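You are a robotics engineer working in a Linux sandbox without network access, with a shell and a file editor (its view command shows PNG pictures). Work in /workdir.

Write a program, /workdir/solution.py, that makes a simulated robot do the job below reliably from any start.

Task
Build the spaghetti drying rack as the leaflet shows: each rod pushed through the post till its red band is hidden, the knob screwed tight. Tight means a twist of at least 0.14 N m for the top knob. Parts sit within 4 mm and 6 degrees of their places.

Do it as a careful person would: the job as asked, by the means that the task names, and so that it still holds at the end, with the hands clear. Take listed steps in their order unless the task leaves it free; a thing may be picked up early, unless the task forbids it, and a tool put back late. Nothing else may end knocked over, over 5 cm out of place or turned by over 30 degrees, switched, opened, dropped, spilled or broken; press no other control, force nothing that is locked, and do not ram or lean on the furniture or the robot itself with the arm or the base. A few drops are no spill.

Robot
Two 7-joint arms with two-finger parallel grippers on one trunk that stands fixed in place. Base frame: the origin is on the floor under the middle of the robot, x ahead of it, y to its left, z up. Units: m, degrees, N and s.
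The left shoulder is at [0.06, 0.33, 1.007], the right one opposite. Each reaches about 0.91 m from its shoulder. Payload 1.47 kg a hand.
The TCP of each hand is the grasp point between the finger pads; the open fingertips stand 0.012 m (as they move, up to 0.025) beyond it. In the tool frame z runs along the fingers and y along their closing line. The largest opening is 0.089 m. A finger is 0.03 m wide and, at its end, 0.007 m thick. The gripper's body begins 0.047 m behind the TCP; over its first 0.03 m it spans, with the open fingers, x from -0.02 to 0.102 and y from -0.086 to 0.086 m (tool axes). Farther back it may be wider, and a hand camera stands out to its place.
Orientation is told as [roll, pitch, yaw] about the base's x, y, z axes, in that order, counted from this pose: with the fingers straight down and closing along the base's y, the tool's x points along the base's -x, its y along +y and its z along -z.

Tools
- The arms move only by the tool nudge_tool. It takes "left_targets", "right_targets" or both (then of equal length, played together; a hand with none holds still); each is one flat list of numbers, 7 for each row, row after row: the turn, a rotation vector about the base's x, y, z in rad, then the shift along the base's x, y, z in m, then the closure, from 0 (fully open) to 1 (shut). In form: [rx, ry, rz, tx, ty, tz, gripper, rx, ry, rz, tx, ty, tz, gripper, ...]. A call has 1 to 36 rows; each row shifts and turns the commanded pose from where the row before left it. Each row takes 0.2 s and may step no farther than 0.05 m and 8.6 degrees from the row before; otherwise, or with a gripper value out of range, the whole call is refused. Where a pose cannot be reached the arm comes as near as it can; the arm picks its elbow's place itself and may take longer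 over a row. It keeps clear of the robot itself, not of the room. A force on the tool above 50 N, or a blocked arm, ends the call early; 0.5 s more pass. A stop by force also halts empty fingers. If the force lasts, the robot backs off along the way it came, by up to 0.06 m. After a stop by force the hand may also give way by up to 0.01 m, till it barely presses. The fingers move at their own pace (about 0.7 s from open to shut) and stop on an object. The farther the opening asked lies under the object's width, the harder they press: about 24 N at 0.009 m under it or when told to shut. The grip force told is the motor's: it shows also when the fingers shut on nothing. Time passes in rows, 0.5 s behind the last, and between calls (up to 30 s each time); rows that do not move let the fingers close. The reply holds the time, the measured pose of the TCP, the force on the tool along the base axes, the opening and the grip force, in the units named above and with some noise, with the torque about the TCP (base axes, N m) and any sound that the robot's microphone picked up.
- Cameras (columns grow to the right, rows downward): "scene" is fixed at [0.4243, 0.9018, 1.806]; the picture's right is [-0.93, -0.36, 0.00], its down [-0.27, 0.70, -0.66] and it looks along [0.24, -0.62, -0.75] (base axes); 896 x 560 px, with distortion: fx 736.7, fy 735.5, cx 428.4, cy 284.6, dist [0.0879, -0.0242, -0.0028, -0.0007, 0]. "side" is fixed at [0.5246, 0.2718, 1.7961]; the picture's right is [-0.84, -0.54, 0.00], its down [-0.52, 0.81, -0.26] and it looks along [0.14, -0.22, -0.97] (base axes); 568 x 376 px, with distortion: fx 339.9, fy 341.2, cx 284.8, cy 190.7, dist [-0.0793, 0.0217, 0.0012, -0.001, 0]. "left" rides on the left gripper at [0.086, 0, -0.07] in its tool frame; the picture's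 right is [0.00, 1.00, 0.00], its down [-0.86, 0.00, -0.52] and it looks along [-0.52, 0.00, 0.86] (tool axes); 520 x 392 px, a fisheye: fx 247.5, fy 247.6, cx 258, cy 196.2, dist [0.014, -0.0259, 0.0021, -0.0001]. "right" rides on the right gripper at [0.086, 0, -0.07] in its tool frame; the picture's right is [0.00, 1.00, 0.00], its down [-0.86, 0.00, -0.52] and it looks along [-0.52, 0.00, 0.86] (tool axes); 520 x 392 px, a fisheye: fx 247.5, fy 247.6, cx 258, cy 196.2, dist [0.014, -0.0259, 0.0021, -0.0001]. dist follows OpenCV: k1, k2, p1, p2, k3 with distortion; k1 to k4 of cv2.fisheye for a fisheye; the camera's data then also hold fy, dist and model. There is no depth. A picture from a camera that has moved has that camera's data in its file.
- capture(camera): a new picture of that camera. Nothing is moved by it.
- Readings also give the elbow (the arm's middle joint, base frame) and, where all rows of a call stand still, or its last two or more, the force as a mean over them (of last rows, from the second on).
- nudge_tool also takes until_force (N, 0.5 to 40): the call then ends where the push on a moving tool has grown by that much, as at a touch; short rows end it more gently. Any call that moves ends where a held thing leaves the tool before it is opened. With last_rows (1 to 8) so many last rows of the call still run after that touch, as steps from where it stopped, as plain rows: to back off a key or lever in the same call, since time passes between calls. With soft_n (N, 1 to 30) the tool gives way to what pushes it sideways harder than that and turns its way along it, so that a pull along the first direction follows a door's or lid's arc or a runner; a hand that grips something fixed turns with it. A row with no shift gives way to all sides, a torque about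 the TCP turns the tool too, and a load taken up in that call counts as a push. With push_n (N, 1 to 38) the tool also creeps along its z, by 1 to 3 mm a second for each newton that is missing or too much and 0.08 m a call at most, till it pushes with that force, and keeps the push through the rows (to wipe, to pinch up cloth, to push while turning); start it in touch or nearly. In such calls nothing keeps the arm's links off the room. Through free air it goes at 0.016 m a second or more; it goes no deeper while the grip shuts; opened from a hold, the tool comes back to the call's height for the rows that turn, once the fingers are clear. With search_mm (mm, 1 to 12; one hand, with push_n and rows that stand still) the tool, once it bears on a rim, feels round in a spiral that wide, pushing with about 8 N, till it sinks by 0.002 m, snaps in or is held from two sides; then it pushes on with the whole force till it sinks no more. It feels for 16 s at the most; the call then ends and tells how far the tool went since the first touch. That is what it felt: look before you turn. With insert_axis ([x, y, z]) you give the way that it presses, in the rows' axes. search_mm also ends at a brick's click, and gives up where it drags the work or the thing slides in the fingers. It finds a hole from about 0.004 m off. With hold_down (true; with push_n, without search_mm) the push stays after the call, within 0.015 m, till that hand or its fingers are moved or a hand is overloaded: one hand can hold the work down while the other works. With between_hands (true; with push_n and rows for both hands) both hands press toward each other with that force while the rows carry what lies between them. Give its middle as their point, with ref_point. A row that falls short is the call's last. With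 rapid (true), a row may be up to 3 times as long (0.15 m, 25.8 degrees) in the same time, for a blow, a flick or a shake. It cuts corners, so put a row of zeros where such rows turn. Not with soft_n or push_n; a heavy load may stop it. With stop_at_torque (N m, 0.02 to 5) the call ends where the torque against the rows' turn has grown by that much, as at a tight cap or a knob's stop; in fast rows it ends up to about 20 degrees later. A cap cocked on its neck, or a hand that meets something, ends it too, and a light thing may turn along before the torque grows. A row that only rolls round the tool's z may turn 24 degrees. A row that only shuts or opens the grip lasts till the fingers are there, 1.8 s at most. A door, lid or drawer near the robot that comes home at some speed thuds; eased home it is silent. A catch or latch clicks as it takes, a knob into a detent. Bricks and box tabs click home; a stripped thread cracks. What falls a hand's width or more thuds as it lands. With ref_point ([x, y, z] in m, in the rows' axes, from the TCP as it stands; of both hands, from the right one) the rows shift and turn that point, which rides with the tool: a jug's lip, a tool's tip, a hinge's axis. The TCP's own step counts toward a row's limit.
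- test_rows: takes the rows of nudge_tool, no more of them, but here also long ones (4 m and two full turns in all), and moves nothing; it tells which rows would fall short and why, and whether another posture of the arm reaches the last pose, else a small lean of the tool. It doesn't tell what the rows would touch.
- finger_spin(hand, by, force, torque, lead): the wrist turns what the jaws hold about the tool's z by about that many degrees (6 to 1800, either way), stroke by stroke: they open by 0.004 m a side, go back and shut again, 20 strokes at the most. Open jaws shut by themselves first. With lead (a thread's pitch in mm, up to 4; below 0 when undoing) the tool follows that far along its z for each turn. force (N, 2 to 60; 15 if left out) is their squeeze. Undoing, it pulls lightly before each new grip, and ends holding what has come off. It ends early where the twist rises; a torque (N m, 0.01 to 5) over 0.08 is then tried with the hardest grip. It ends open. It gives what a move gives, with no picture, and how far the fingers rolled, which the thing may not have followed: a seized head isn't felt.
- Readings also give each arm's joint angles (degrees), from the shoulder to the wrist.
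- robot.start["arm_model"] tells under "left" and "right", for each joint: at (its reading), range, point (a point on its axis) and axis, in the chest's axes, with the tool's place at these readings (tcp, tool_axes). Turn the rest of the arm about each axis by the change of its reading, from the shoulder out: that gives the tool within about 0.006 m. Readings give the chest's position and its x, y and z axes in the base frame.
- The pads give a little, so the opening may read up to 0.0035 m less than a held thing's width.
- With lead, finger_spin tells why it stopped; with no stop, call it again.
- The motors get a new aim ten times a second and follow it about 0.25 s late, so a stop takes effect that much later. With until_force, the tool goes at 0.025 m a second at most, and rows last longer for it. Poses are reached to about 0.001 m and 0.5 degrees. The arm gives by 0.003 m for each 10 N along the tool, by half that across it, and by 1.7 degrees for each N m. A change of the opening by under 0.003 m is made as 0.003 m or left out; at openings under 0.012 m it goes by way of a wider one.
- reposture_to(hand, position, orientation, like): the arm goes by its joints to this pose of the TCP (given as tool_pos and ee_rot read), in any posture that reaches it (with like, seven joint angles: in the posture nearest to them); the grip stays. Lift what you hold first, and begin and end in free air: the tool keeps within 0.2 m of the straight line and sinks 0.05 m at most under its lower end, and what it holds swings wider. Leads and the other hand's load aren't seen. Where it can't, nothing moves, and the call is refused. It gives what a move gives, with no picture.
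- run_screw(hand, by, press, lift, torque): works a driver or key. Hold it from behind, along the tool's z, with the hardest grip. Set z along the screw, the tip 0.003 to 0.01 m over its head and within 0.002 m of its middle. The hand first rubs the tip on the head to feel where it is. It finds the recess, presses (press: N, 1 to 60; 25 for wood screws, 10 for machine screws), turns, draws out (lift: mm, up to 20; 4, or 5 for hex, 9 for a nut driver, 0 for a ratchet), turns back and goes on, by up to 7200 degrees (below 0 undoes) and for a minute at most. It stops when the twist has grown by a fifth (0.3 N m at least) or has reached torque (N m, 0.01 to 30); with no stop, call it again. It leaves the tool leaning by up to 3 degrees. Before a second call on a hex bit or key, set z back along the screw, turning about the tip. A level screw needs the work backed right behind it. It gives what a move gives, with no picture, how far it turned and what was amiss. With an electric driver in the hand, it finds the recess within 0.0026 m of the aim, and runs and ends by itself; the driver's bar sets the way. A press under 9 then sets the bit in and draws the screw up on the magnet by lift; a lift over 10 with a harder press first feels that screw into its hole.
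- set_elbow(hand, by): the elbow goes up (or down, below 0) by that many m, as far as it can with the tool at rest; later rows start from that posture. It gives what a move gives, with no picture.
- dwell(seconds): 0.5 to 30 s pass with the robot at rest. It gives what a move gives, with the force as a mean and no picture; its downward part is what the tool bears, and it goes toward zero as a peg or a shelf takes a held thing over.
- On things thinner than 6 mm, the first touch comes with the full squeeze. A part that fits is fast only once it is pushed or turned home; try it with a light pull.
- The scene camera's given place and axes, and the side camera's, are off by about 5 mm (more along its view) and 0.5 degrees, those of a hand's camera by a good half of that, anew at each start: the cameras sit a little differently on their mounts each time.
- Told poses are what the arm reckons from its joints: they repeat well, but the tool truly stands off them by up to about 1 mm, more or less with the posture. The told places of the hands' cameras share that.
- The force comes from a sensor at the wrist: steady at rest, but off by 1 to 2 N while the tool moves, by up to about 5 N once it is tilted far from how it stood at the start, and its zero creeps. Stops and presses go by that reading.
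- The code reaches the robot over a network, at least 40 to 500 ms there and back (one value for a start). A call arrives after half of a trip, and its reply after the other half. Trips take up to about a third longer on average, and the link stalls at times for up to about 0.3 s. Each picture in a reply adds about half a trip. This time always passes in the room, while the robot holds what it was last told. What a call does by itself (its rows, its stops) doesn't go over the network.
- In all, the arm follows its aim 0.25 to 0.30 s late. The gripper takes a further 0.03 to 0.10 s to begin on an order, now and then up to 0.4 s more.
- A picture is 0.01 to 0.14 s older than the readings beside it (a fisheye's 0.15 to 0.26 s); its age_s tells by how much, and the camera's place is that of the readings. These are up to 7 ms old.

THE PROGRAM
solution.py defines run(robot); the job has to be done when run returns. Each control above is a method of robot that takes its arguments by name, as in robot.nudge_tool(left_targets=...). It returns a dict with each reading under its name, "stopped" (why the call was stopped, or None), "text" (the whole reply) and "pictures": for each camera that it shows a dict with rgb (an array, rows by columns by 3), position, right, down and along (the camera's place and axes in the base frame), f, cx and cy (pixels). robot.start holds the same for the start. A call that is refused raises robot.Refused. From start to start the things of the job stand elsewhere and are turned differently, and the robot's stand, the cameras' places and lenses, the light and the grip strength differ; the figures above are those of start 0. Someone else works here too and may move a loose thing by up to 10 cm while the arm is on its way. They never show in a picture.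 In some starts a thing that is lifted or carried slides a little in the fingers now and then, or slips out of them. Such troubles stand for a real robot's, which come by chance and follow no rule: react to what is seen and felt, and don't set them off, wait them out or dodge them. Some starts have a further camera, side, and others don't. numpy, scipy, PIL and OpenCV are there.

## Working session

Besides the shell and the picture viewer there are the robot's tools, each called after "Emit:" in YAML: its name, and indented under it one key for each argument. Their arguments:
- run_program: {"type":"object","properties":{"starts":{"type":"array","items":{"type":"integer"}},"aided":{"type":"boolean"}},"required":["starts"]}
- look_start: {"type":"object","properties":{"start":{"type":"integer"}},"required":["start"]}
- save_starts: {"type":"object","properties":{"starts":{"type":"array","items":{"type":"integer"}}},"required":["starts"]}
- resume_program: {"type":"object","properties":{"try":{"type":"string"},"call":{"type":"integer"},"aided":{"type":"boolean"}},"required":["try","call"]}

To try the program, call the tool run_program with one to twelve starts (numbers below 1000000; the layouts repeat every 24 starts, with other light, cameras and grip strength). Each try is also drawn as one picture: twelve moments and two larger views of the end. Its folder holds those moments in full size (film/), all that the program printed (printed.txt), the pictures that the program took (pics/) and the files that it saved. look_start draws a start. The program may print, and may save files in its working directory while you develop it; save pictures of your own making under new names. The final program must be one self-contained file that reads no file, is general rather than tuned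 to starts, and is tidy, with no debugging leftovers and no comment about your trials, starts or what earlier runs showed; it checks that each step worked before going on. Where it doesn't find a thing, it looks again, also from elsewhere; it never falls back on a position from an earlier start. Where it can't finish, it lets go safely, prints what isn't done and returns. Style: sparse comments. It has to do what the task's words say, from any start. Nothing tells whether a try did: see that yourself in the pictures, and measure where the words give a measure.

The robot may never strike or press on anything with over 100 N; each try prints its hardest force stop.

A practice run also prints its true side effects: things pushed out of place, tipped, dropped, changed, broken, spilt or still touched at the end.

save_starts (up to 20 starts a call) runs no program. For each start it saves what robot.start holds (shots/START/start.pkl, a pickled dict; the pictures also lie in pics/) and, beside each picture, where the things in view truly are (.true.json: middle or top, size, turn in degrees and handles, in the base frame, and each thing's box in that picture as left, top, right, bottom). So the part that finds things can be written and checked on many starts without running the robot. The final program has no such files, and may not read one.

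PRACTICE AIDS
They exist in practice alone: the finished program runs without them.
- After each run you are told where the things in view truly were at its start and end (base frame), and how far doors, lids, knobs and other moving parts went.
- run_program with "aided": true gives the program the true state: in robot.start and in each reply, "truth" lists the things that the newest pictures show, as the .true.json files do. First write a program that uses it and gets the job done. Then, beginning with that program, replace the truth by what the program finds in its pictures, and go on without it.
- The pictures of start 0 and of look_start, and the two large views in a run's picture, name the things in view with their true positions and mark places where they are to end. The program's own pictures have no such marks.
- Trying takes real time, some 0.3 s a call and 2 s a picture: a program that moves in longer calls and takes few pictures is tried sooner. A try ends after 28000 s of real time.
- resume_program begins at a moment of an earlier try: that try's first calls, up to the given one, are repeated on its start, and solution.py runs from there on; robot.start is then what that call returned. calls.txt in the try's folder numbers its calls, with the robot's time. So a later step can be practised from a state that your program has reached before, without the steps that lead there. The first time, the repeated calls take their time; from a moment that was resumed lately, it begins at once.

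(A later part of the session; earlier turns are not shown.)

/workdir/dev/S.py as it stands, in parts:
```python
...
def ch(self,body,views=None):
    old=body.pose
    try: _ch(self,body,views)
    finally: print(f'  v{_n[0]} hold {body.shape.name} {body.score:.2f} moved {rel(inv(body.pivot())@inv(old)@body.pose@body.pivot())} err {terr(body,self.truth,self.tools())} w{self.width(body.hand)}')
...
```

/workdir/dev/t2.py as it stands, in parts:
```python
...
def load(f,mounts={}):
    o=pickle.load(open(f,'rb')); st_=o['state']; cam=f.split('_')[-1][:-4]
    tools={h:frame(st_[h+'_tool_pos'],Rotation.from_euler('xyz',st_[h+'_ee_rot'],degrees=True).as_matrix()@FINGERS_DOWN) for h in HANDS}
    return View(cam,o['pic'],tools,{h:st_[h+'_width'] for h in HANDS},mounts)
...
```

Emit:
run_program:
  starts: [48,49,50,51,53,55,56,58,61,66,67,70]
  aided: true

```text
start 48: the program ran to its end; ended at 102 s after 41 calls; force stops 0; side effects: none; picture: runs/022_start48/film.png
truly, at the start (base frame, m): lower foot middle [0.714, 0.094, 0.754], turned -84.0 degrees; upper foot middle [0.732, 0.325, 0.762], turned 0.0 degrees; rack post middle [0.701, 0.421, 0.766], turned -90.0 degrees; drying rod middle [0.671, -0.12, 0.766], turned 13.0 degrees; drying rod middle [0.677, -0.148, 0.766], turned 13.0 degrees; drying rod middle [0.684, -0.176, 0.766], turned 13.0 degrees; drying rod middle [0.69, -0.205, 0.766], turned 13.0 degrees; drying rod middle [0.697, -0.234, 0.766], turned 13.0 degrees; drying rod middle [0.703, -0.261, 0.766], turned 13.0 degrees; drying rod middle [0.71, -0.289, 0.766], turned 13.0 degrees; drying rod middle [0.716, -0.319, 0.766], turned 13.0 degrees; drying rod middle [0.723, -0.346, 0.766], turned 13.0 degrees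; top knob middle [0.542, 0.214, 0.758], turned 117.0 degrees; tumbler middle [0.416, -0.764, 0.674], turned 180.0 degrees; post board middle [0.7, 0.37, 0.751], turned -90.0 degrees
truly, at the end (base frame, m): lower foot middle [0.714, 0.094, 0.754], turned -84.0 degrees; upper foot middle [0.732, 0.325, 0.762], turned 0.0 degrees; rack post middle [0.701, 0.421, 0.766], turned -90.0 degrees; drying rod middle [0.671, -0.12, 0.766], turned 13.0 degrees; drying rod middle [0.677, -0.148, 0.766], turned 13.0 degrees; drying rod middle [0.684, -0.176, 0.766], turned 13.0 degrees; drying rod middle [0.69, -0.205, 0.766], turned 13.0 degrees; drying rod middle [0.697, -0.234, 0.766], turned 13.0 degrees; drying rod middle [0.703, -0.261, 0.766], turned 13.0 degrees; drying rod middle [0.71, -0.289, 0.766], turned 13.0 degrees; drying rod middle [0.716, -0.319, 0.766], turned 13.0 degrees; drying rod middle [0.723, -0.346, 0.766], turned 13.0 degrees; top knob middle [0.542, 0.214, 0.758], turned 117.0 degrees; post board middle [0.7, 0.37, 0.751], turned -90.0 degrees; rod board middle [0.697, -0.233, 0.753], turned -77.0 degrees

start 49: the program ran to its end; ended at 1567 s after 1038 calls; force stops 1, the hardest at 60 N; side effects: none; picture: runs/022_start49/film.png
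truly, at the start (base frame, m): lower foot middle [0.726, 0.092, 0.754], turned -91.0 degrees; upper foot middle [0.761, 0.287, 0.762], turned -11.0 degrees; rack post middle [0.701, 0.421, 0.766], turned -90.0 degrees; drying rod middle [0.72, -0.084, 0.766], turned -3.0 degrees; drying rod middle [0.719, -0.113, 0.766], turned -3.0 degrees; drying rod middle [0.717, -0.142, 0.766], turned -3.0 degrees; drying rod middle [0.716, -0.171, 0.766], turned -3.0 degrees; drying rod middle [0.715, -0.201, 0.766], turned -3.0 degrees; drying rod middle [0.713, -0.229, 0.766], turned -3.0 degrees; drying rod middle [0.712, -0.258, 0.766], turned -3.0 degrees; drying rod middle [0.711, -0.288, 0.766], turned -3.0 degrees; drying rod middle [0.709, -0.316, 0.766], turned -3.0 degrees; top knob middle [0.551, 0.281, 0.766], turned 70.0 degrees; tumbler middle [0.416, -0.764, 0.674], turned 180.0 degrees
truly, at the end (base frame, m): lower foot middle [0.557, 0.109, 0.754], turned -81.0 degrees; upper foot middle [0.557, 0.109, 0.754], turned -171.0 degrees; rack post middle [0.557, 0.109, 0.903], turned 99.0 degrees; drying rod middle [0.581, 0.099, 1.012], turned 157.0 degrees; drying rod middle [0.605, 0.107, 1.033], turned 177.0 degrees; drying rod middle [0.559, 0.11, 0.866], turned 17.0 degrees; drying rod middle [0.553, 0.106, 0.887], turned 37.0 degrees; drying rod middle [0.559, 0.114, 0.908], turned 59.0 degrees; drying rod middle [0.558, 0.115, 0.929], turned 80.0 degrees; drying rod middle [0.555, 0.116, 0.95], turned 101.0 degrees; drying rod middle [0.555, 0.111, 0.971], turned 119.0 degrees; drying rod middle [0.555, 0.11, 0.992], turned 140.0 degrees; top knob middle [0.581, 0.376, 0.766], turned 63.0 degrees; post board middle [0.7, 0.369, 0.751], turned -90.0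 degrees; rod board middle [0.713, -0.204, 0.753], turned -92.0 degrees
Not done: the knob and what follows it.

start 50: the program ran to its end; ended at 989 s after 533 calls; force stops 0; side effects: none; picture: runs/022_start50/film.png
truly, at the start (base frame, m): lower foot middle [0.719, 0.102, 0.754], turned -101.0 degrees; upper foot middle [0.722, 0.329, 0.762], turned 1.0 degrees; rack post middle [0.689, 0.425, 0.766], turned -89.0 degrees; drying rod middle [0.721, -0.115, 0.766], turned -18.0 degrees; drying rod middle [0.712, -0.143, 0.766], turned -18.0 degrees; drying rod middle [0.704, -0.17, 0.766], turned -18.0 degrees; drying rod middle [0.695, -0.198, 0.766], turned -18.0 degrees; drying rod middle [0.686, -0.227, 0.766], turned -18.0 degrees; drying rod middle [0.677, -0.253, 0.766], turned -18.0 degrees; drying rod middle [0.668, -0.281, 0.766], turned -18.0 degrees; drying rod middle [0.659, -0.31, 0.766], turned -18.0 degrees; drying rod middle [0.651, -0.336, 0.766], turned -18.0 degrees; top knob middle [0.547, 0.326, 0.766], turned -179.0 degrees; tumbler middle [0.416, -0.764, 0.674], turned 180.0 degrees
truly, at the end (base frame, m): lower foot middle [0.574, 0.167, 0.754], turned 98.0 degrees; upper foot middle [0.574, 0.167, 0.754], turned -172.0 degrees; rack post middle [0.575, 0.167, 0.903], turned 98.0 degrees; drying rod middle [0.572, 0.166, 0.866], turned 18.0 degrees; drying rod middle [0.578, 0.17, 0.887], turned 38.0 degrees; drying rod middle [0.578, 0.173, 0.908], turned 58.0 degrees; drying rod middle [0.491, 0.009, 0.746], turned 76.0 degrees; drying rod middle [0.685, -0.227, 0.766], turned -18.0 degrees; drying rod middle [0.677, -0.253, 0.766], turned -18.0 degrees; drying rod middle [0.668, -0.281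, 0.766], turned -18.0 degrees; drying rod middle [0.659, -0.31, 0.766], turned -18.0 degrees; drying rod middle [0.65, -0.336, 0.766], turned -18.0 degrees; top knob middle [0.548, 0.353, 0.766], turned 177.0 degrees; rod board middle [0.685, -0.226, 0.753], turned -108.0 degrees; post board middle [0.694, 0.389, 0.751], turned -94.0 degrees
truly, parts that move: brown carton left bottom flap turns from 90 (shut) to 0 (open) degrees: 0 at the start, 0 to 0 on the way, 0 at the end; brown carton back bottom flap turns from 90 (shut) to 0 (open) degrees: 0 at the start, 0 to 0 on the way, 0 at the end
Not done: rod 4 and what follows it.

start 51: the program ran to its end; ended at 1255 s after 808 calls; force stops 0; side effects: none; picture: runs/022_start51/film.png
truly, at the start (base frame, m): lower foot middle [0.735, 0.121, 0.754], turned -75.0 degrees; upper foot middle [0.726, 0.328, 0.762], turned 3.0 degrees; rack post middle [0.69, 0.423, 0.766], turned -87.0 degrees; drying rod middle [0.742, -0.136, 0.766], turned -11.0 degrees; drying rod middle [0.737, -0.165, 0.766], turned -11.0 degrees; drying rod middle [0.732, -0.193, 0.766], turned -11.0 degrees; drying rod middle [0.726, -0.222, 0.766], turned -11.0 degrees; drying rod middle [0.721, -0.252, 0.766], turned -11.0 degrees; drying rod middle [0.715, -0.279, 0.766], turned -11.0 degrees; drying rod middle [0.71, -0.307, 0.766], turned -11.0 degrees; drying rod middle [0.705, -0.337, 0.766], turned -11.0 degrees; drying rod middle [0.699, -0.364, 0.766], turned -11.0 degrees; top knob middle [0.524, 0.339, 0.766], turned 123.0 degrees; post board middle [0.692, 0.372, 0.751], turned -87.0 degrees; tumbler middle [0.416, -0.764, 0.674], turned 180.0 degrees
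truly, at the end (base frame, m): lower foot middle [0.598, 0.046, 0.754], turned -175.0 degrees; upper foot middle [0.598, 0.046, 0.754], turned 95.0 degrees; rack post middle [0.598, 0.046, 0.903], turned 4.0 degrees; drying rod middle [0.598, 0.047, 0.866], turned -78.0 degrees; drying rod middle [0.599, 0.047, 0.971], turned 23.0 degrees; drying rod middle [0.597, 0.047, 0.887], turned -58.0 degrees; drying rod middle [0.598, 0.046, 0.908], turned -38.0 degrees; drying rod middle [0.614, -0.437, 0.746], turned 0.0 degrees; drying rod middle [0.598, 0.046, 1.013], turned 64.0 degrees; drying rod middle [0.598, 0.046, 0.929], turned -18.0 degrees; drying rod middle [0.599, 0.046, 0.95], turned 2.0 degrees; drying rod middle [0.597, 0.046, 0.992], turned 44.0 degrees; top knob middle [0.524, 0.339, 0.766], turned 123.0 degrees; post board middle [0.692, 0.372, 0.751], turned -87.0 degrees; rod board middle [0.72, -0.25, 0.753], turned -101.0 degrees
truly, parts that move: brown carton left bottom flap turns from 90 (shut) to 0 (open) degrees: 0 at the start, 0 to 0 on the way, 0 at the end; brown carton back bottom flap turns from 90 (shut) to 0 (open) degrees: 0 at the start, 0 to 0 on the way, 0 at the end
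Not done: rod 9 and what follows it.

start 53: the program ran to its end; ended at 1144 s after 640 calls; force stops 0; side effects: none; picture: runs/022_start53/film.png
truly, at the start (base frame, m): lower foot middle [0.737, -0.006, 0.754], turned -111.0 degrees; upper foot middle [0.73, 0.224, 0.762], turned -1.0 degrees; rack post middle [0.701, 0.321, 0.766], turned -91.0 degrees; drying rod middle [0.733, -0.22, 0.766], turned -13.0 degrees; drying rod middle [0.727, -0.248, 0.766], turned -13.0 degrees; drying rod middle [0.72, -0.276, 0.766], turned -13.0 degrees; drying rod middle [0.714, -0.305, 0.766], turned -13.0 degrees; drying rod middle [0.707, -0.334, 0.766], turned -13.0 degrees; drying rod middle [0.701, -0.361, 0.766], turned -13.0 degrees; drying rod middle [0.695, -0.39, 0.766], turned -13.0 degrees; drying rod middle [0.688, -0.419, 0.766], turned -13.0 degrees; drying rod middle [0.682, -0.446, 0.766], turned -13.0 degrees; top knob middle [0.564, 0.27, 0.766], turned 159.0 degrees; post board middle [0.7, 0.27, 0.751], turned -91.0 degrees
truly, at the end (base frame, m): lower foot middle [0.574, 0.058, 0.754], turned 90.0 degrees; upper foot middle [0.574, 0.058, 0.754], turned 180.0 degrees; rack post middle [0.573, 0.058, 0.903], turned 90.0 degrees; drying rod middle [0.574, 0.058, 0.866], turned 9.0 degrees; drying rod middle [0.575, 0.059, 0.887], turned 29.0 degrees; drying rod middle [0.573, 0.058, 0.908], turned 50.0 degrees; drying rod middle [0.573, 0.058, 0.929], turned 69.0 degrees; drying rod middle [0.573, 0.058, 0.95], turned 89.0 degrees; drying rod middle [0.573, 0.059, 0.971], turned 109.0 degrees; drying rod middle [0.573, 0.058, 0.992], turned 130.0 degrees; drying rod middle [0.575, 0.057, 1.013], turned 150.0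 degrees; drying rod middle [0.568, 0.059, 1.034], turned 171.0 degrees; top knob middle [0.659, -0.066, 0.757], turned 175.0 degrees; rod board middle [0.706, -0.332, 0.753], turned -103.0 degrees; post board middle [0.701, 0.277, 0.751], turned -93.0 degrees

start 55: the program ran to its end; ended at 106 s after 40 calls; force stops 0; side effects: none; picture: runs/022_start55/film.png
truly, at the start (base frame, m): lower foot middle [0.708, 0.097, 0.754], turned -71.0 degrees; upper foot middle [0.732, 0.325, 0.762], turned 0.0 degrees; rack post middle [0.701, 0.421, 0.766], turned -90.0 degrees; drying rod middle [0.669, -0.147, 0.766], turned 18.0 degrees; drying rod middle [0.678, -0.174, 0.766], turned 18.0 degrees; drying rod middle [0.687, -0.202, 0.766], turned 18.0 degrees; drying rod middle [0.696, -0.23, 0.766], turned 18.0 degrees; drying rod middle [0.705, -0.259, 0.766], turned 18.0 degrees; drying rod middle [0.713, -0.285, 0.766], turned 18.0 degrees; drying rod middle [0.722, -0.313, 0.766], turned 18.0 degrees; drying rod middle [0.731, -0.342, 0.766], turned 18.0 degrees; drying rod middle [0.739, -0.368, 0.766], turned 18.0 degrees; top knob middle [0.544, 0.208, 0.758], turned 51.0 degrees; rod board middle [0.705, -0.258, 0.753], turned -72.0 degrees
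truly, at the end (base frame, m): lower foot middle [0.708, 0.097, 0.754], turned -71.0 degrees; upper foot middle [0.732, 0.325, 0.762], turned 0.0 degrees; rack post middle [0.701, 0.421, 0.766], turned -90.0 degrees; drying rod middle [0.669, -0.147, 0.766], turned 18.0 degrees; drying rod middle [0.678, -0.174, 0.766], turned 18.0 degrees; drying rod middle [0.687, -0.202, 0.766], turned 18.0 degrees; drying rod middle [0.696, -0.23, 0.766], turned 18.0 degrees; drying rod middle [0.705, -0.259, 0.766], turned 18.0 degrees; drying rod middle [0.713, -0.285, 0.766], turned 18.0 degrees; drying rod middle [0.722, -0.313, 0.766], turned 18.0 degrees; drying rod middle [0.731, -0.342, 0.766], turned 18.0 degrees; drying rod middle [0.739, -0.368, 0.766], turned 18.0 degrees; top knob middle [0.544, 0.208, 0.758], turned 51.0 degrees; post board middle [0.7, 0.37, 0.751], turned -90.0 degrees; rod board middle [0.705, -0.258, 0.753], turned -72.0 degrees

start 56: the program ran to its end; ended at 96 s after 40 calls; force stops 0; side effects: none; picture: runs/022_start56/film.png
truly, at the start (base frame, m): lower foot middle [0.766, 0.075, 0.754], turned -89.0 degrees; upper foot middle [0.782, 0.275, 0.762], turned 0.0 degrees; rack post middle [0.751, 0.371, 0.766], turned -90.0 degrees; drying rod middle [0.748, -0.166, 0.766], turned -13.0 degrees; drying rod middle [0.742, -0.194, 0.766], turned -13.0 degrees; drying rod middle [0.735, -0.223, 0.766], turned -13.0 degrees; drying rod middle [0.728, -0.251, 0.766], turned -13.0 degrees; drying rod middle [0.721, -0.28, 0.766], turned -13.0 degrees; drying rod middle [0.715, -0.307, 0.766], turned -13.0 degrees; drying rod middle [0.708, -0.335, 0.766], turned -13.0 degrees; drying rod middle [0.701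, -0.365, 0.766], turned -13.0 degrees; drying rod middle [0.695, -0.392, 0.766], turned -13.0 degrees; top knob middle [0.607, 0.165, 0.758], turned -42.0 degrees; tumbler middle [0.466, -0.814, 0.674], turned 180.0 degrees
truly, at the end (base frame, m): lower foot middle [0.766, 0.075, 0.754], turned -89.0 degrees; upper foot middle [0.782, 0.275, 0.762], turned 0.0 degrees; rack post middle [0.751, 0.371, 0.766], turned -90.0 degrees; drying rod middle [0.748, -0.166, 0.766], turned -13.0 degrees; drying rod middle [0.742, -0.194, 0.766], turned -13.0 degrees; drying rod middle [0.735, -0.223, 0.766], turned -13.0 degrees; drying rod middle [0.728, -0.251, 0.766], turned -13.0 degrees; drying rod middle [0.721, -0.28, 0.766], turned -13.0 degrees; drying rod middle [0.715, -0.307, 0.766], turned -13.0 degrees; drying rod middle [0.708, -0.335, 0.766], turned -13.0 degrees; drying rod middle [0.701, -0.365, 0.766], turned -13.0 degrees; drying rod middle [0.695, -0.392, 0.766], turned -13.0 degrees; top knob middle [0.607, 0.165, 0.758], turned -42.0 degrees; rod board middle [0.721, -0.28, 0.753], turned -103.0 degrees; post board middle [0.75, 0.32, 0.751], turned -90.0 degrees

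start 58: the program ran to its end; ended at 1378 s after 780 calls; force stops 0; side effects: none; picture: runs/022_start58/film.png
truly, at the start (base frame, m): lower foot middle [0.732, 0.002, 0.754], turned -90.0 degrees; upper foot middle [0.732, 0.225, 0.762], turned 0.0 degrees; rack post middle [0.701, 0.321, 0.766], turned -90.0 degrees; drying rod middle [0.638, -0.217, 0.766], turned 11.0 degrees; drying rod middle [0.644, -0.245, 0.766], turned 11.0 degrees; drying rod middle [0.649, -0.274, 0.766], turned 11.0 degrees; drying rod middle [0.655, -0.302, 0.766], turned 11.0 degrees; drying rod middle [0.661, -0.332, 0.766], turned 11.0 degrees; drying rod middle [0.667, -0.359, 0.766], turned 11.0 degrees; drying rod middle [0.672, -0.387, 0.766], turned 11.0 degrees; drying rod middle [0.678, -0.417, 0.766], turned 11.0 degrees; drying rod middle [0.684, -0.444, 0.766], turned 11.0 degrees; top knob middle [0.567, 0.27, 0.766], turned -83.0 degrees; post board middle [0.7, 0.27, 0.751], turned -90.0 degrees; tumbler middle [0.416, -0.864, 0.674], turned 180.0 degrees
truly, at the end (base frame, m): lower foot middle [0.571, 0.06, 0.754], turned -87.0 degrees; upper foot middle [0.571, 0.06, 0.754], turned -177.0 degrees; rack post middle [0.571, 0.06, 0.903], turned 94.0 degrees; drying rod middle [0.572, 0.06, 0.866], turned 15.0 degrees; drying rod middle [0.572, 0.06, 0.887], turned 35.0 degrees; drying rod middle [0.571, 0.06, 0.908], turned 56.0 degrees; drying rod middle [0.572, 0.06, 0.929], turned 75.0 degrees; drying rod middle [0.574, 0.059, 1.013], turned 156.0 degrees; drying rod middle [0.579, 0.059, 1.034], turned 175.0 degrees; drying rod middle [0.572, 0.057, 0.95], turned 95.0 degrees; drying rod middle [0.573, 0.057, 0.971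], turned 115.0 degrees; drying rod middle [0.573, 0.058, 0.992], turned 136.0 degrees; top knob middle [0.571, 0.06, 1.072], turned -81.0 degrees; rod board middle [0.66, -0.33, 0.753], turned -79.0 degrees; post board middle [0.701, 0.282, 0.751], turned -93.0 degrees
The rack is built and the knob is tight.

start 61: the program ran to its end; ended at 850 s after 504 calls; force stops 0; side effects: none; picture: runs/022_start61/film.png
truly, at the start (base frame, m): lower foot middle [0.732, 0.181, 0.754], turned -94.0 degrees; upper foot middle [0.788, 0.399, 0.762], turned 16.0 degrees; rack post middle [0.701, 0.521, 0.766], turned -90.0 degrees; drying rod middle [0.718, -0.002, 0.766], turned 3.0 degrees; drying rod middle [0.719, -0.031, 0.766], turned 3.0 degrees; drying rod middle [0.721, -0.06, 0.766], turned 3.0 degrees; drying rod middle [0.722, -0.089, 0.766], turned 3.0 degrees; drying rod middle [0.724, -0.119, 0.766], turned 3.0 degrees; drying rod middle [0.725, -0.146, 0.766], turned 3.0 degrees; drying rod middle [0.727, -0.175, 0.766], turned 3.0 degrees; drying rod middle [0.728, -0.206, 0.766], turned 3.0 degrees; drying rod middle [0.73, -0.233, 0.766], turned 3.0 degrees; top knob middle [0.54, 0.41, 0.766], turned -80.0 degrees; tumbler middle [0.416, -0.664, 0.674], turned 180.0 degrees; post board middle [0.7, 0.47, 0.751], turned -90.0 degrees
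truly, at the end (base frame, m): lower foot middle [0.542, 0.191, 0.754], turned 88.0 degrees; upper foot middle [0.542, 0.192, 0.754], turned 178.0 degrees; rack post middle [0.542, 0.191, 0.903], turned 88.0 degrees; drying rod middle [0.542, 0.191, 0.866], turned 7.0 degrees; drying rod middle [0.542, 0.192, 0.887], turned 27.0 degrees; drying rod middle [0.541, 0.19, 0.908], turned 47.0 degrees; drying rod middle [0.54, 0.187, 0.929], turned 67.0 degrees; drying rod middle [0.542, 0.194, 0.95], turned 87.0 degrees; drying rod middle [0.542, 0.191, 0.971], turned 107.0 degrees; drying rod middle [0.541, 0.192, 0.992], turned 129.0 degrees; drying rod middle [0.542, 0.191, 1.013], turned 148.0 degrees; drying rod middle [0.552, 0.189, 1.034], turned 167.0 degrees; top knob middle [0.54, 0.41, 0.766], turned -80.0 degrees; post board middle [0.7, 0.47, 0.751], turned -90.0 degrees

start 66: the program ran to its end; ended at 104 s after 56 calls; force stops 0; side effects: none; picture: runs/022_start66/film.png
truly, at the start (base frame, m): lower foot middle [0.719, 0.084, 0.754], turned -106.0 degrees; upper foot middle [0.732, 0.325, 0.762], turned 0.0 degrees; rack post middle [0.701, 0.421, 0.766], turned -90.0 degrees; drying rod middle [0.7, -0.123, 0.766], turned 3.0 degrees; drying rod middle [0.702, -0.152, 0.766], turned 3.0 degrees; drying rod middle [0.704, -0.181, 0.766], turned 3.0 degrees; drying rod middle [0.705, -0.21, 0.766], turned 3.0 degrees; drying rod middle [0.707, -0.24, 0.766], turned 3.0 degrees; drying rod middle [0.709, -0.268, 0.766], turned 3.0 degrees; drying rod middle [0.711, -0.297, 0.766], turned 3.0 degrees; drying rod middle [0.712, -0.327, 0.766], turned 3.0 degrees; drying rod middle [0.714, -0.355, 0.766], turned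 3.0 degrees; top knob middle [0.821, 0.224, 0.757], turned 150.0 degrees; rod board middle [0.707, -0.24, 0.753], turned -87.0 degrees
truly, at the end (base frame, m): lower foot middle [0.719, 0.084, 0.754], turned -106.0 degrees; upper foot middle [0.732, 0.325, 0.762], turned 0.0 degrees; rack post middle [0.701, 0.421, 0.766], turned -90.0 degrees; drying rod middle [0.7, -0.123, 0.766], turned 3.0 degrees; drying rod middle [0.702, -0.152, 0.766], turned 3.0 degrees; drying rod middle [0.704, -0.181, 0.766], turned 3.0 degrees; drying rod middle [0.705, -0.21, 0.766], turned 3.0 degrees; drying rod middle [0.707, -0.24, 0.766], turned 3.0 degrees; drying rod middle [0.709, -0.268, 0.766], turned 3.0 degrees; drying rod middle [0.711, -0.297, 0.766], turned 3.0 degrees; drying rod middle [0.712, -0.327, 0.766], turned 3.0 degrees; drying rod middle [0.714, -0.355, 0.766], turned 3.0 degrees; top knob middle [0.821, 0.224, 0.757], turned 150.0 degrees; post board middle [0.7, 0.37, 0.751], turned -90.0 degrees; rod board middle [0.707, -0.24, 0.753], turned -87.0 degrees

start 67: the program ran to its end; ended at 1464 s after 954 calls; force stops 1, the hardest at 62 N; side effects: drier base on the floor; drier post on the floor; drier foot on the floor; drier rod on the floor; drier rod on the floor; drier rod on the floor; picture: runs/022_start67/film.png
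truly, at the start (base frame, m): lower foot middle [0.767, 0.123, 0.754], turned -97.0 degrees; upper foot middle [0.782, 0.325, 0.762], turned 0.0 degrees; rack post middle [0.751, 0.421, 0.766], turned -90.0 degrees; drying rod middle [0.696, -0.097, 0.766], turned 3.0 degrees; drying rod middle [0.698, -0.126, 0.766], turned 3.0 degrees; drying rod middle [0.699, -0.155, 0.766], turned 3.0 degrees; drying rod middle [0.7, -0.184, 0.766], turned 3.0 degrees; drying rod middle [0.702, -0.215, 0.766], turned 3.0 degrees; drying rod middle [0.703, -0.242, 0.766], turned 3.0 degrees; drying rod middle [0.704, -0.271, 0.766], turned 3.0 degrees; drying rod middle [0.706, -0.302, 0.766], turned 3.0 degrees; drying rod middle [0.707, -0.329, 0.766], turned 3.0 degrees; top knob middle [0.605, 0.348, 0.766], turned 157.0 degrees; tumbler middle [0.466, -0.764, 0.674], turned 180.0 degrees; bread roll middle [0.636, -0.749, 0.658]; bread plate middle [0.636, -0.749, 0.638], turned 180.0 degrees
truly, at the end (base frame, m): lower foot middle [0.267, 0.489, 0.014], turned -49.0 degrees; upper foot middle [0.267, 0.49, 0.014], turned -138.0 degrees; rack post middle [0.045, 0.478, 0.082], turned 34.0 degrees; drying rod middle [0.08, 0.486, 0.067], turned -55.0 degrees; drying rod middle [0.086, 0.458, 0.094], turned -44.0 degrees; drying rod middle [0.047, 0.473, 0.091], turned -30.0 degrees; drying rod middle [0.036, 0.465, 0.11], turned -7.0 degrees; drying rod middle [0.014, 0.462, 0.116], turned 37.0 degrees; drying rod middle [-0.009, 0.444, 0.107], turned 72.0 degrees; drying rod middle [-0.022, 0.402, 0.089], turned 93.0 degrees; drying rod middle [-0.023, 0.37, 0.1], turned 106.0 degrees; drying rod middle [-0.044, 0.396, 0.137], turned 116.0 degrees; top knob middle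 [0.627, 0.366, 0.766], turned -162.0 degrees; rod board middle [0.7, -0.213, 0.753], turned -88.0 degrees; post board middle [0.762, 0.385, 0.751], turned -93.0 degrees
Not done: the lower foot and what follows it.

start 70: the program ran to its end; ended at 2073 s after 1192 calls; force stops 6, the hardest at 74 N; side effects: none; picture: runs/022_start70/film.png
truly, at the start (base frame, m): lower foot middle [0.715, 0.098, 0.754], turned -90.0 degrees; upper foot middle [0.732, 0.325, 0.762], turned 0.0 degrees; rack post middle [0.701, 0.421, 0.766], turned -90.0 degrees; drying rod middle [0.707, -0.115, 0.766], turned -18.0 degrees; drying rod middle [0.698, -0.143, 0.766], turned -18.0 degrees; drying rod middle [0.689, -0.17, 0.766], turned -18.0 degrees; drying rod middle [0.68, -0.198, 0.766], turned -18.0 degrees; drying rod middle [0.671, -0.227, 0.766], turned -18.0 degrees; drying rod middle [0.662, -0.253, 0.766], turned -18.0 degrees; drying rod middle [0.653, -0.28, 0.766], turned -18.0 degrees; drying rod middle [0.644, -0.309, 0.766], turned -18.0 degrees; drying rod middle [0.635, -0.336, 0.766], turned -18.0 degrees; top knob middle [0.555, 0.357, 0.766], turned 123.0 degrees; rod board middle [0.671, -0.226, 0.753], turned -108.0 degrees; post board middle [0.7, 0.37, 0.751], turned -90.0 degrees
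truly, at the end (base frame, m): lower foot middle [0.781, -0.065, 0.754], turned -64.0 degrees; upper foot middle [0.781, -0.065, 0.754], turned -154.0 degrees; rack post middle [0.781, -0.064, 0.903], turned 116.0 degrees; drying rod middle [0.805, -0.047, 0.865], turned 36.0 degrees; drying rod middle [0.798, -0.039, 0.886], turned 56.0 degrees; drying rod middle [0.788, -0.035, 0.907], turned 76.0 degrees; drying rod middle [0.779, -0.041, 0.928], turned 96.0 degrees; drying rod middle [0.77, -0.043, 0.949], turned 117.0 degrees; drying rod middle [0.778, -0.062, 0.971], turned 136.0 degrees; drying rod middle [0.765, -0.057, 0.991], turned 155.0 degrees; drying rod middle [0.776, -0.064, 1.013], turned 175.0 degrees; drying rod middle [0.8, -0.059, 1.033], turned -165.0 degrees; top knob middle [0.562, 0.357, 0.766], turned 118.0 degrees; rod board middle [0.69, -0.345, 0.753], turned -116.0 degrees; post board middle [0.7, 0.369, 0.751], turned -90.0 degrees
Not done: the lower foot and what follows it.
```

```bash
cd /workdir; cat > dev/tr.sh <<'E'
#!/bin/sh
# tr.sh run [width]: trouble lines of a batch
for d in runs/$1_*; do echo "== $d $(tail -1 $d/log.txt)"; grep -nE "^Trouble|^Clearing|^Looking|Error|\[call|draw_near|rise|band -?[1-9]" $d/log.txt | sed -e 's/; the commanded pose is now the measured one//' -e 's/approached as far as the arm can//' -e 's/(1 is at the shoulder)//' -e 's/nudge_tool //' | cut -c1-${2:-150} | head -${3:-14}; done
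E
sh dev/tr.sh 022 150 9; tail -8 runs/022_start48/log.txt | cut -c1-200
```

```text
== runs/022_start48 real 284
24:TypeError: can't multiply sequence by non-int of type 'numpy.bool'
== runs/022_start49 real 2723
8:Trouble with the lower foot: the knob is not where it was.
14:Trouble with the lower foot: no free way for the left hand.
198:Trouble with rod 8: the rod is not where it was.
269:Trouble with the knob: the rack is not where it was.
272:  rise inf None
284:Trouble with the knob: the rack is not where it was.
286:  [call 587 reposture_to t1071.4] stopped (left hand): the force on the tool passed its limit at 60 N (the readings are from after the stop) ['sto
287:  [call 588 t1074.0]  ['stops so far: 1, the hardest at 60 N']
288:  [call 590 t1078.6]  ['stops so far: 1, the hardest at 60 N']
== runs/022_start50 real 1689
103:  [call 218 t444.9] stopped in row 5 (right hand): the held thing left the tool 
104:Trouble with rod 4: the right hand did not arrive (stopped in row 5 (right hand): the held thing left the tool).
106:  band 29
124:Trouble with rod 4: the rod does not sit well in the fingers.
134:Trouble with rod 4: the fingers missed the post.
144:Trouble with rod 4: the fingers missed the post.
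146:Looking again: the right arm cannot change its posture.
150:Trouble with rod 4: the fingers missed the post.
160:Trouble with rod 4: the fingers missed the post.
== runs/022_start51 real 2229
99:Trouble with rod 3: the right arm cannot change its posture.
116:  [call 247 t480.4] stopped in row 8 (right hand): the held thing left the tool 
117:Trouble with rod 4: the right hand did not arrive (stopped in row 8 (right hand): the held thing left the tool).
== runs/022_start53 real 2335
9:  [call 29 t104.6] stopped in row 6 (right hand): the held thing left the tool 
10:Trouble with the lower foot: the right hand did not arrive (stopped in row 6 (right hand): the held thing left the tool).
266:  [call 547 t1086.4]  ['heard: thud']
268:Trouble with tightening the knob: the fingers missed the foot.
270:  rise inf None
292:TypeError: can't multiply sequence by non-int of type 'numpy.bool'
== runs/022_start55 real 285
25:TypeError: can't multiply sequence by non-int of type 'numpy.bool'
== runs/022_start56 real 198
26:TypeError: can't multiply sequence by non-int of type 'numpy.bool'
== runs/022_start58 real 2770
270:Trouble with the knob: the rack is not where it was.
273:  rise inf None
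289:Trouble with tightening the knob: the fingers missed the foot.
291:  rise inf None
295:Trouble with the knob: the rack is not where it was.
297:  rise 5.1 0.89
300:  [call 667 finger_spin t1220.0]  ['fingers rolled: 720.0', 'strokes: 5']
301:  [call 669 finger_spin t1272.4]  ['fingers rolled: 720.0', 'strokes: 5']
302:  [call 671 finger_spin t1323.6]  ['fingers rolled: 720.0', 'strokes: 5']
== runs/022_start61 real 1926
242:TypeError: can't multiply sequence by non-int of type 'numpy.bool'
== runs/022_start66 real 303
25:TypeError: can't multiply sequence by non-int of type 'numpy.bool'
== runs/022_start67 real 2659
220:Trouble with rod 8: the right arm cannot change its posture.
261:Trouble with the knob: no free way for the left hand.
264:  rise inf None
270:Trouble with the knob: the rack is not where it was.
272:  rise inf None
278:Trouble with the knob: the rack is not where it was.
279:  [call 604 reposture_to t1001.6] stopped (left hand): the force on the tool passed its limit at 62 N (the readings are from after the stop) ['sto
280:  [call 605 t1004.1]  ['stops so far: 1, the hardest at 62 N']
281:  [call 607 t1008.7]  ['stops so far: 1, the hardest at 62 N']
== runs/022_start70 real 3330
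112:Trouble with rod 4: the right arm cannot change its posture.
252:Trouble with the knob: no free way for the left hand.
255:  rise inf None
265:Trouble with the knob: no free way for the left hand.
268:  rise inf None
278:Trouble with the knob: no free way for the left hand.
281:  rise inf None
291:Trouble with the knob: no free way for the left hand.
294:  rise inf None
    self.carry(knob, self.knob_moves(knob), (hand, RIGHT if hand == LEFT else LEFT))
                     ~~~~~~~~~~~~~~~^^^^^^
  File "solution.py", line 1263, in knob_moves
    spots = self.spots(knob, 0.04, knob.middle - (0.1, 0, 0) * (knob.middle[0] > 0.65))[:12]
                                                 ~~~~~~~~~~~~^~~~~~~~~~~~~~~~~~~~~~~~~
TypeError: can't multiply sequence by non-int of type 'numpy.bool'

real 284
```

```bash
cd /workdir; short(){ sed -e 's/mm \[/ [/g' -e 's/deg / /g' -e 's/  */ /g' -e 's/\[ /[/g' -e 's/ \]/]/g' | cut -c1-${1:-170}; }; sed -n '215,320p' runs/022_start58/log.txt | short
```

```text
 feel right 30 went 29.8 False F[1.8 -0.4 0.1]
 v130 hold rod 0.92 moved [0. -0.1 0.5] [-0.1 -0.1 0.1] err [0, 0, -3] w0.0115
 v131 hold rod 0.90 moved [-0.3 0.2 -0.3] [-0. -0. 0.] err [2, 1, -1] w0.0115
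 v131 rack 0.89 [1.4 -1.2 -0.] [-0. 0. -0.3] err [2, -1, 0]; 0.66 [1.3 -0.7 -0.3] [-0. -0. 0.] err [1, 0, -2]; tilt 0.2
 v132 hold rod 0.89 moved [-0.1 -0.1 -0.6] [0.1 -0.2 -0.] err [0, 0, -1] w0.0115
 v132 rack 0.92 [-0.1 -0.2 -0.] [-0. -0. -0.1] err [2, -1, 0]; 0.65 [0.5 -0.3 -0.1] [-0.1 -0.3 0.2] err [1, 0, -2]; tilt 0.3
 feel right 16 went 16.3 False F[1.5 -0.2 -0.2]
 feel right 120 went 120.0 False F[1.3 -0.1 0.]
 v133 hold rod 0.82 moved [-0.3 0.1 0.4] [0.1 0.4 -0.1] err [1, 0, -1] w0.0115
 v133 rack 0.76 [-0. 0.1 -0.] [0. 0. 0.2] err [2, -1, 0]; 0.79 [0.1 0.4 0.] [-0.2 0.1 -0.1] err [1, 1, -2]; tilt 0.1
 feel right 17 went 17.4 False F[1.5 -0.2 -0.2]
 v135 rack 0.76 [-0.6 1.3 -0.] [0. -0. -0.] err [0, 0, 0]; 0.78 [-0.4 0.2 0.8] [0.2 -0. 1.2] err [1, 0, -1]; tilt 0.2
 band 0
STEP rod 9 820.4 call 480
 v136 rack 0.93 [-0.4 -0.4 -0.] [0. -0. 0.5] err [0, -1, 0]; 0.90 [-1. -0.2 -0.1] [-0.1 0.1 -1.2] err [0, 0, -2]; tilt 0.1
 v137 rack 0.96 [-0.7 -0.6 -0.] [-0. -0. 0.8] err [0, 0, 0]; 0.84 [-0.4 0. -0.] [0. 0.1 -0.4] err [-1, 0, -2]; tilt 0.2
 spin -29 -> -24; hand 87
 v138 refit rod 0.93 [1.4 0.7 0.1] [-0.3 -0. 0.] err [2, 0, 0]
 v139 refit rod 0.92 [-0.1 0.1 0.2] [-0.1 -0. 0.] err [2, 0, 0]
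 feel right 30 went 30.5 False F[1.5 0.1 0.5]
 v140 hold rod 0.97 moved [-0.3 -0.4 0.9] [0. -0. -0.2] err [2, 1, -1] w0.0115
 v141 hold rod 0.97 moved [-0.2 -0.2 -0.2] [0. 0.1 0.] err [1, 1, -1] w0.0115
 feel right 14 went 7.7 True F[1.4 0.1 0.5]
STEP rod 9 865.8 call 508
 v142 rack 0.97 [0.1 0.3 -0.] [0. 0. -0.1] err [0, 0, 0]; 0.84 [-0.2 0. -0.1] [0.1 0.1 0.4] err [-1, 0, -2]; tilt 0.3
 v143 rack 0.97 [0.2 -0.4 -0.] [0. -0. -0.1] err [0, -1, 0]; 0.81 [-0.1 -0.1 0.1] [-0. 0.1 0.2] err [-1, 0, -2]; tilt 0.3
 v144 refit rod 0.91 [-0.5 0.6 -2.] [0.5 -0.3 -0.] err [0, 0, 0]
 v145 refit rod 0.92 [-0. -0.1 0.2] [0. 0. 0.] err [0, 0, 0]
 feel right 30 went 30.2 False F[1.8 -0.3 0.3]
 v146 hold rod 0.91 moved [-0.7 -0.2 0.7] [-0.1 0.2 0.1] err [0, 0, -1] w0.0115
 v147 hold rod 0.92 moved [-0.4 0.1 -0.2] [-0. -0.1 0.] err [1, 1, -1] w0.0115
 v147 rack 0.92 [2.3 1. 0.] [0. 0. -0.2] err [2, 0, 0]; 0.67 [0.5 0.2 1.] [0. 0.3 0.3] err [1, 0, -2]; tilt 0.5
 v148 hold rod 0.90 moved [0.4 0.2 0.3] [0.1 -0.1 -0.1] err [1, 2, 0] w0.0115
 v148 rack 0.94 [-0. 0.5 0.] [0. 0. 0.] err [2, 1, 0]; 0.62 [0.2 -0. 0.3] [0.1 -0.1 -0.1] err [1, -1, -1]; tilt 0.5
 feel right 16 went 15.3 False F[1.9 -0.1 0.]
 feel right 120 went 120.7 False F[1.7 -0.1 0.]
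 v149 hold rod 0.92 moved [-0. 0.1 0.] [0.3 0.5 -0.2] err [1, 0, 0] w0.0115
 v149 rack 0.94 [-1. -0.2 0.] [0. -0. -0.] err [1, 1, 0]; 0.82 [0.4 0.2 -0.1] [-0.2 -0.1 -0.2] err [1, 0, -1]; tilt 0.2
 feel right 17 went 17.2 False F[1.5 0.1 -0.2]
 v151 rack 0.81 [0. -0.8 0.] [0. -0. -0.1] err [1, 0, 0]; 0.75 [0.3 0.3 -0.1] [0.1 -0.1 0.9] err [1, 0, -1]; tilt 0.2
 band 0
STEP the knob 924.7 call 542
 v152 rack 0.94 [-1.8 0.1 -0.] [0. -0. 0.3] err [-1, 0, 0]; 0.83 [-0.2 -0.2 -0.5] [0.1 -0.1 0.] err [0, 0, -1]; tilt 0.3
 v153 rack 0.28 [-0.3 -2.2 -0.] [0. -0. 0.8] err [-1, 0, 0]; 0.80 [0.5 -0.2 -0.] [-0. -0.1 0.] err [0, 2, -2]; tilt 0.4
 spin 80 -> 56; hand 100
 v154 rack 0.33 [0.6 0.4 -0.] [0. -0. 0.3] err [-1, 0, 0]; 0.79 [0.1 -0.6 -0.5] [0.1 -0.1 -0.] err [-1, 1, -1]; tilt 0.5
 v155 rack 0.28 [0.8 3.6 -0.] [-0. 0. -2.3] err [-3, 5, 0]; 0.64 [-0.2 1.3 -0.2] [0.3 -0. -0.] err [-2, 2, -2]; tilt 1.2
 spin 33 -> 25; hand 70
 knob_at 0.76 mid [0.567 0.269 0.766] axis [-0.01 0.05 1.]
 v158 refit knob 0.80 [-0.6 0.2 -1.4] [0. 0. -0.] err [-1, -1, -2]
 v159 refit knob 0.73 [0.1 -0. 0.3] [0. 0. 0.] err [-1, -1, -1]
 feel left 30 went 30.5 False F[0.1 0.2 -0.1]
 v160 hold knob 0.85 moved [-0.4 0.1 0.8] [0. -1.3 -0.] err [0, -1, -3] w0.0336
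 v162 hold knob 0.72 moved [1. 0.2 -2.1] [-0.1 0. -0.] err [0, -1, -1] w0.0336
 v162 rack 0.34 [-0.7 -1.4 -0.] [0. 0. -0.4] err [-2, 4, 0]; 0.44 [-0.3 -1. 0.5] [-0.2 -0.1 -0.] err [-2, 1, -1]; tilt 1.1
Trouble with the knob: the rack is not where it was.
 feel left 86 went 38.8 True F[-0.4 0.2 0.8]
 v165 rack 0.24 [0.6 -2.5 0.] [-0. -0. 1.1] err [0, 4, 0]; 0.84 [0.2 -2.2 -0.4] [-0.2 0.2 0.] err [0, 1, -2]; tilt 0.8
 rise inf None
 knob_at 0.76 mid [0.567 0.27 0.765] axis [-0.03 0.01 1.]
 v165 survey [('fee', 0.24, [0, 4, 0]), ('pos', 0.85, [0, 1, -2]), ('kno', 0.76, [1, 0, -1])] rods 0
STEP the knob 1009.5 call 587
 knob_at 0.82 mid [0.567 0.269 0.765] axis [-0.03 0.02 1.]
 v168 refit knob 0.78 [-0.9 0.3 -0.6] [0. 0. -0.] err [0, -1, -1]
 v169 refit knob 0.71 [0.2 -0.2 1.] [0. 0. -0.] err [0, -1, 0]
 feel left 30 went 30.7 False F[0.3 0.1 0.]
 v170 hold knob 0.82 moved [-0.7 1.6 1.2] [0. -1.5 -0.] err [-1, -1, -3] w0.0336
 v172 hold knob 0.72 moved [1.3 -0.3 -1.9] [0. 0.1 -0.] err [0, -1, 0] w0.0336
 v172 rack 0.30 [1.2 -0.2 0.] [-0. 0. 1.7] err [1, 5, 0]; 0.60 [-0.2 -0.7 0.5] [-0.3 -0.1 -0.] err [0, 1, -1]; tilt 0.7
 v174 hold knob 0.76 moved [0.4 -0.1 -0.3] [-0. -0.4 -0.] err [1, -1, 0] w0.0336
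 v174 rack 0.32 [0.3 0.1 0.] [-0. -0. 0.3] err [1, 5, 0]; 0.63 [-0.1 -0.5 0.2] [-0. 0. 0.] err [1, 0, -1]; tilt 0.7
 feel left 14 went 10.0 True F[0.4 0. 0.4]
 v176 hold knob 0.68 moved [0. 0.3 -0.1] [-0. -1.1 0.] err [0, -1, 0] w0.0336
STEP tightening the knob 1061.5 call 619
Trouble with tightening the knob: the fingers missed the foot.
 v179 rack 0.16 [2.9 4.3 -0.] [-0. 0. 0.8] err [5, -23, 0]; 0.30 [0.7 -0.7 0.7] [0.8 0.8 0.] err [12, -29, 0]; tilt 0.7
 rise inf None
 v179 survey [('fee', 0.16, [1, 0, -1]), ('pos', 0.32, [-2, -8, -2])] rods 0
STEP the knob 1091.1 call 636
 v180 rack 0.37 [1.9 1.1 0.] [-0. 0. 3.6] err [0, 3, -14]; 0.22 [0.3 0.2 -0.4] [-0.3 0.3 -0.] err [-16, 19, -14]; tilt 0.7
Trouble with the knob: the rack is not where it was.
 v187 rack 0.84 [3.5 -2.5 0.2] [0. -0. -6.] err [1, -1, -1]; 0.42 [1.1 0.7 1.4] [-1. 1.1 0.] err [-4, -3, -1]; tilt 1.8
 rise 5.1 0.89
 v187 survey [('fee', 0.84, [1, -1, -1]), ('pos', 0.43, [-3, -3, -1]), ('kno', 0.89, [1, 0, -1])] rods 0
STEP tightening the knob 1147.8 call 660
 [call 667 finger_spin t1220.0] ['fingers rolled: 720.0', 'strokes: 5']
 [call 669 finger_spin t1272.4] ['fingers rolled: 720.0', 'strokes: 5']
 [call 671 finger_spin t1323.6] ['fingers rolled: 720.0', 'strokes: 5']
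 [call 673 finger_spin t1346.4] the twist at the wrist rose to the torque asked for ['fingers rolled: 1.0', 'strokes: 2', 'stopped: the twist at the wrist rose to the tor
 rise 1.6 0.67
STEP None 1360.3 call 679
The rack is built and the knob is tight.
real 2770
```

```bash
cd /workdir; cat > dev/rods.py <<'E'
import sys,glob,pickle,numpy as np
for d in sys.argv[1:]:
    print('==',d); last={}
    for f in sorted(glob.glob(d+'/v*.pkl')):
        o=pickle.load(open(f,'rb')); T=[t for t in o['truth'] or [] if 'centre' in t]
        p=[t for t in T if t['name']=='rack post']
        if not p or p[0]['centre'][2]<0.89: continue
        c=np.array(p[0]['centre']); ch=[]
        for t in T:
            if t['name']=='drying rod' and t['centre'][2]>0.85 and np.hypot(*(np.array(t['centre'])-c)[:2])<0.0125+0.02*bool(last.get(round((t['centre'][2]-.866)/.021)) is not None):
                k=round((t['centre'][2]-.866)/.021); y=np.radians(p[0]['yaw']-80+20*k)
                off=(np.array(t['centre'])-c)[:2]@[np.cos(y),np.sin(y)]*1e3
                if k not in last or abs(off-last[k])>1.9: last[k]=off; ch.append(f'r{k+1}:{off:.0f}')
        if ch: print(f[-8:-4],*ch,end='; ')
    print()
E
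python3 dev/rods.py runs/022_start58 runs/022_start61 runs/022_start53 runs/022_start51 runs/022_start50 runs/022_start49
```

```text
== runs/022_start58
v049 r1:0; v059 r2:1; v070 r3:0; v081 r4:1; v093 r5:0; v108 r6:1; v119 r7:0; v134 r8:0; v150 r9:-1; v155 r8:-2 r9:-7; v177 r4:-1 r5:-2 r6:-2 r7:-2; v180 r5:-5 r8:-16 r9:-19 r5:-10 r6:-12 r7:-16; v181 r8:-3 r9:-8 r5:-3 r6:-4 r7:-2; 
== runs/022_start61
v045 r1:-0; v054 r2:0; v065 r3:-2; v074 r4:-4; v085 r5:3; v094 r6:0; v104 r7:-1; v113 r8:-0; v123 r9:-0; v128 r9:-11; 
== runs/022_start53
v056 r1:0; v066 r2:1; v077 r3:-1; v086 r4:-1; v097 r5:-0; v108 r6:0; v117 r7:0; v127 r8:0; v136 r9:1; v139 r8:-2; v141 r9:6; v142 r1:2; 
== runs/022_start51
v043 r1:0; v054 r2:0; v065 r3:0; v092 r4:0; v103 r5:-12; v104 r5:2; v118 r6:1; v130 r7:0; v148 r8:0; 
== runs/022_start50
v042 r1:-1; v051 r2:-0; v061 r3:0; v068 r1:1 r2:7 r3:7; v087 r1:-2; v088 r1:2; v096 r1:-1; v123 r2:5; v124 r1:-3; 
== runs/022_start49
v054 r1:0; v064 r2:1; v075 r3:-0; v085 r4:0; v096 r5:-1; v107 r6:0; v118 r7:0; v135 r8:-1; v146 r9:-1; v149 r9:-6; v153 r9:-8; v154 r9:-20; v157 r9:-30; v158 r8:1 r2:-1; v181 r9:-25 r2:-12 r4:5 r5:5; v183 r9:-27; v243 r8:-26 r1:2 r2:-5 r3:5 r5:7 r6:3 r7:2; 
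```

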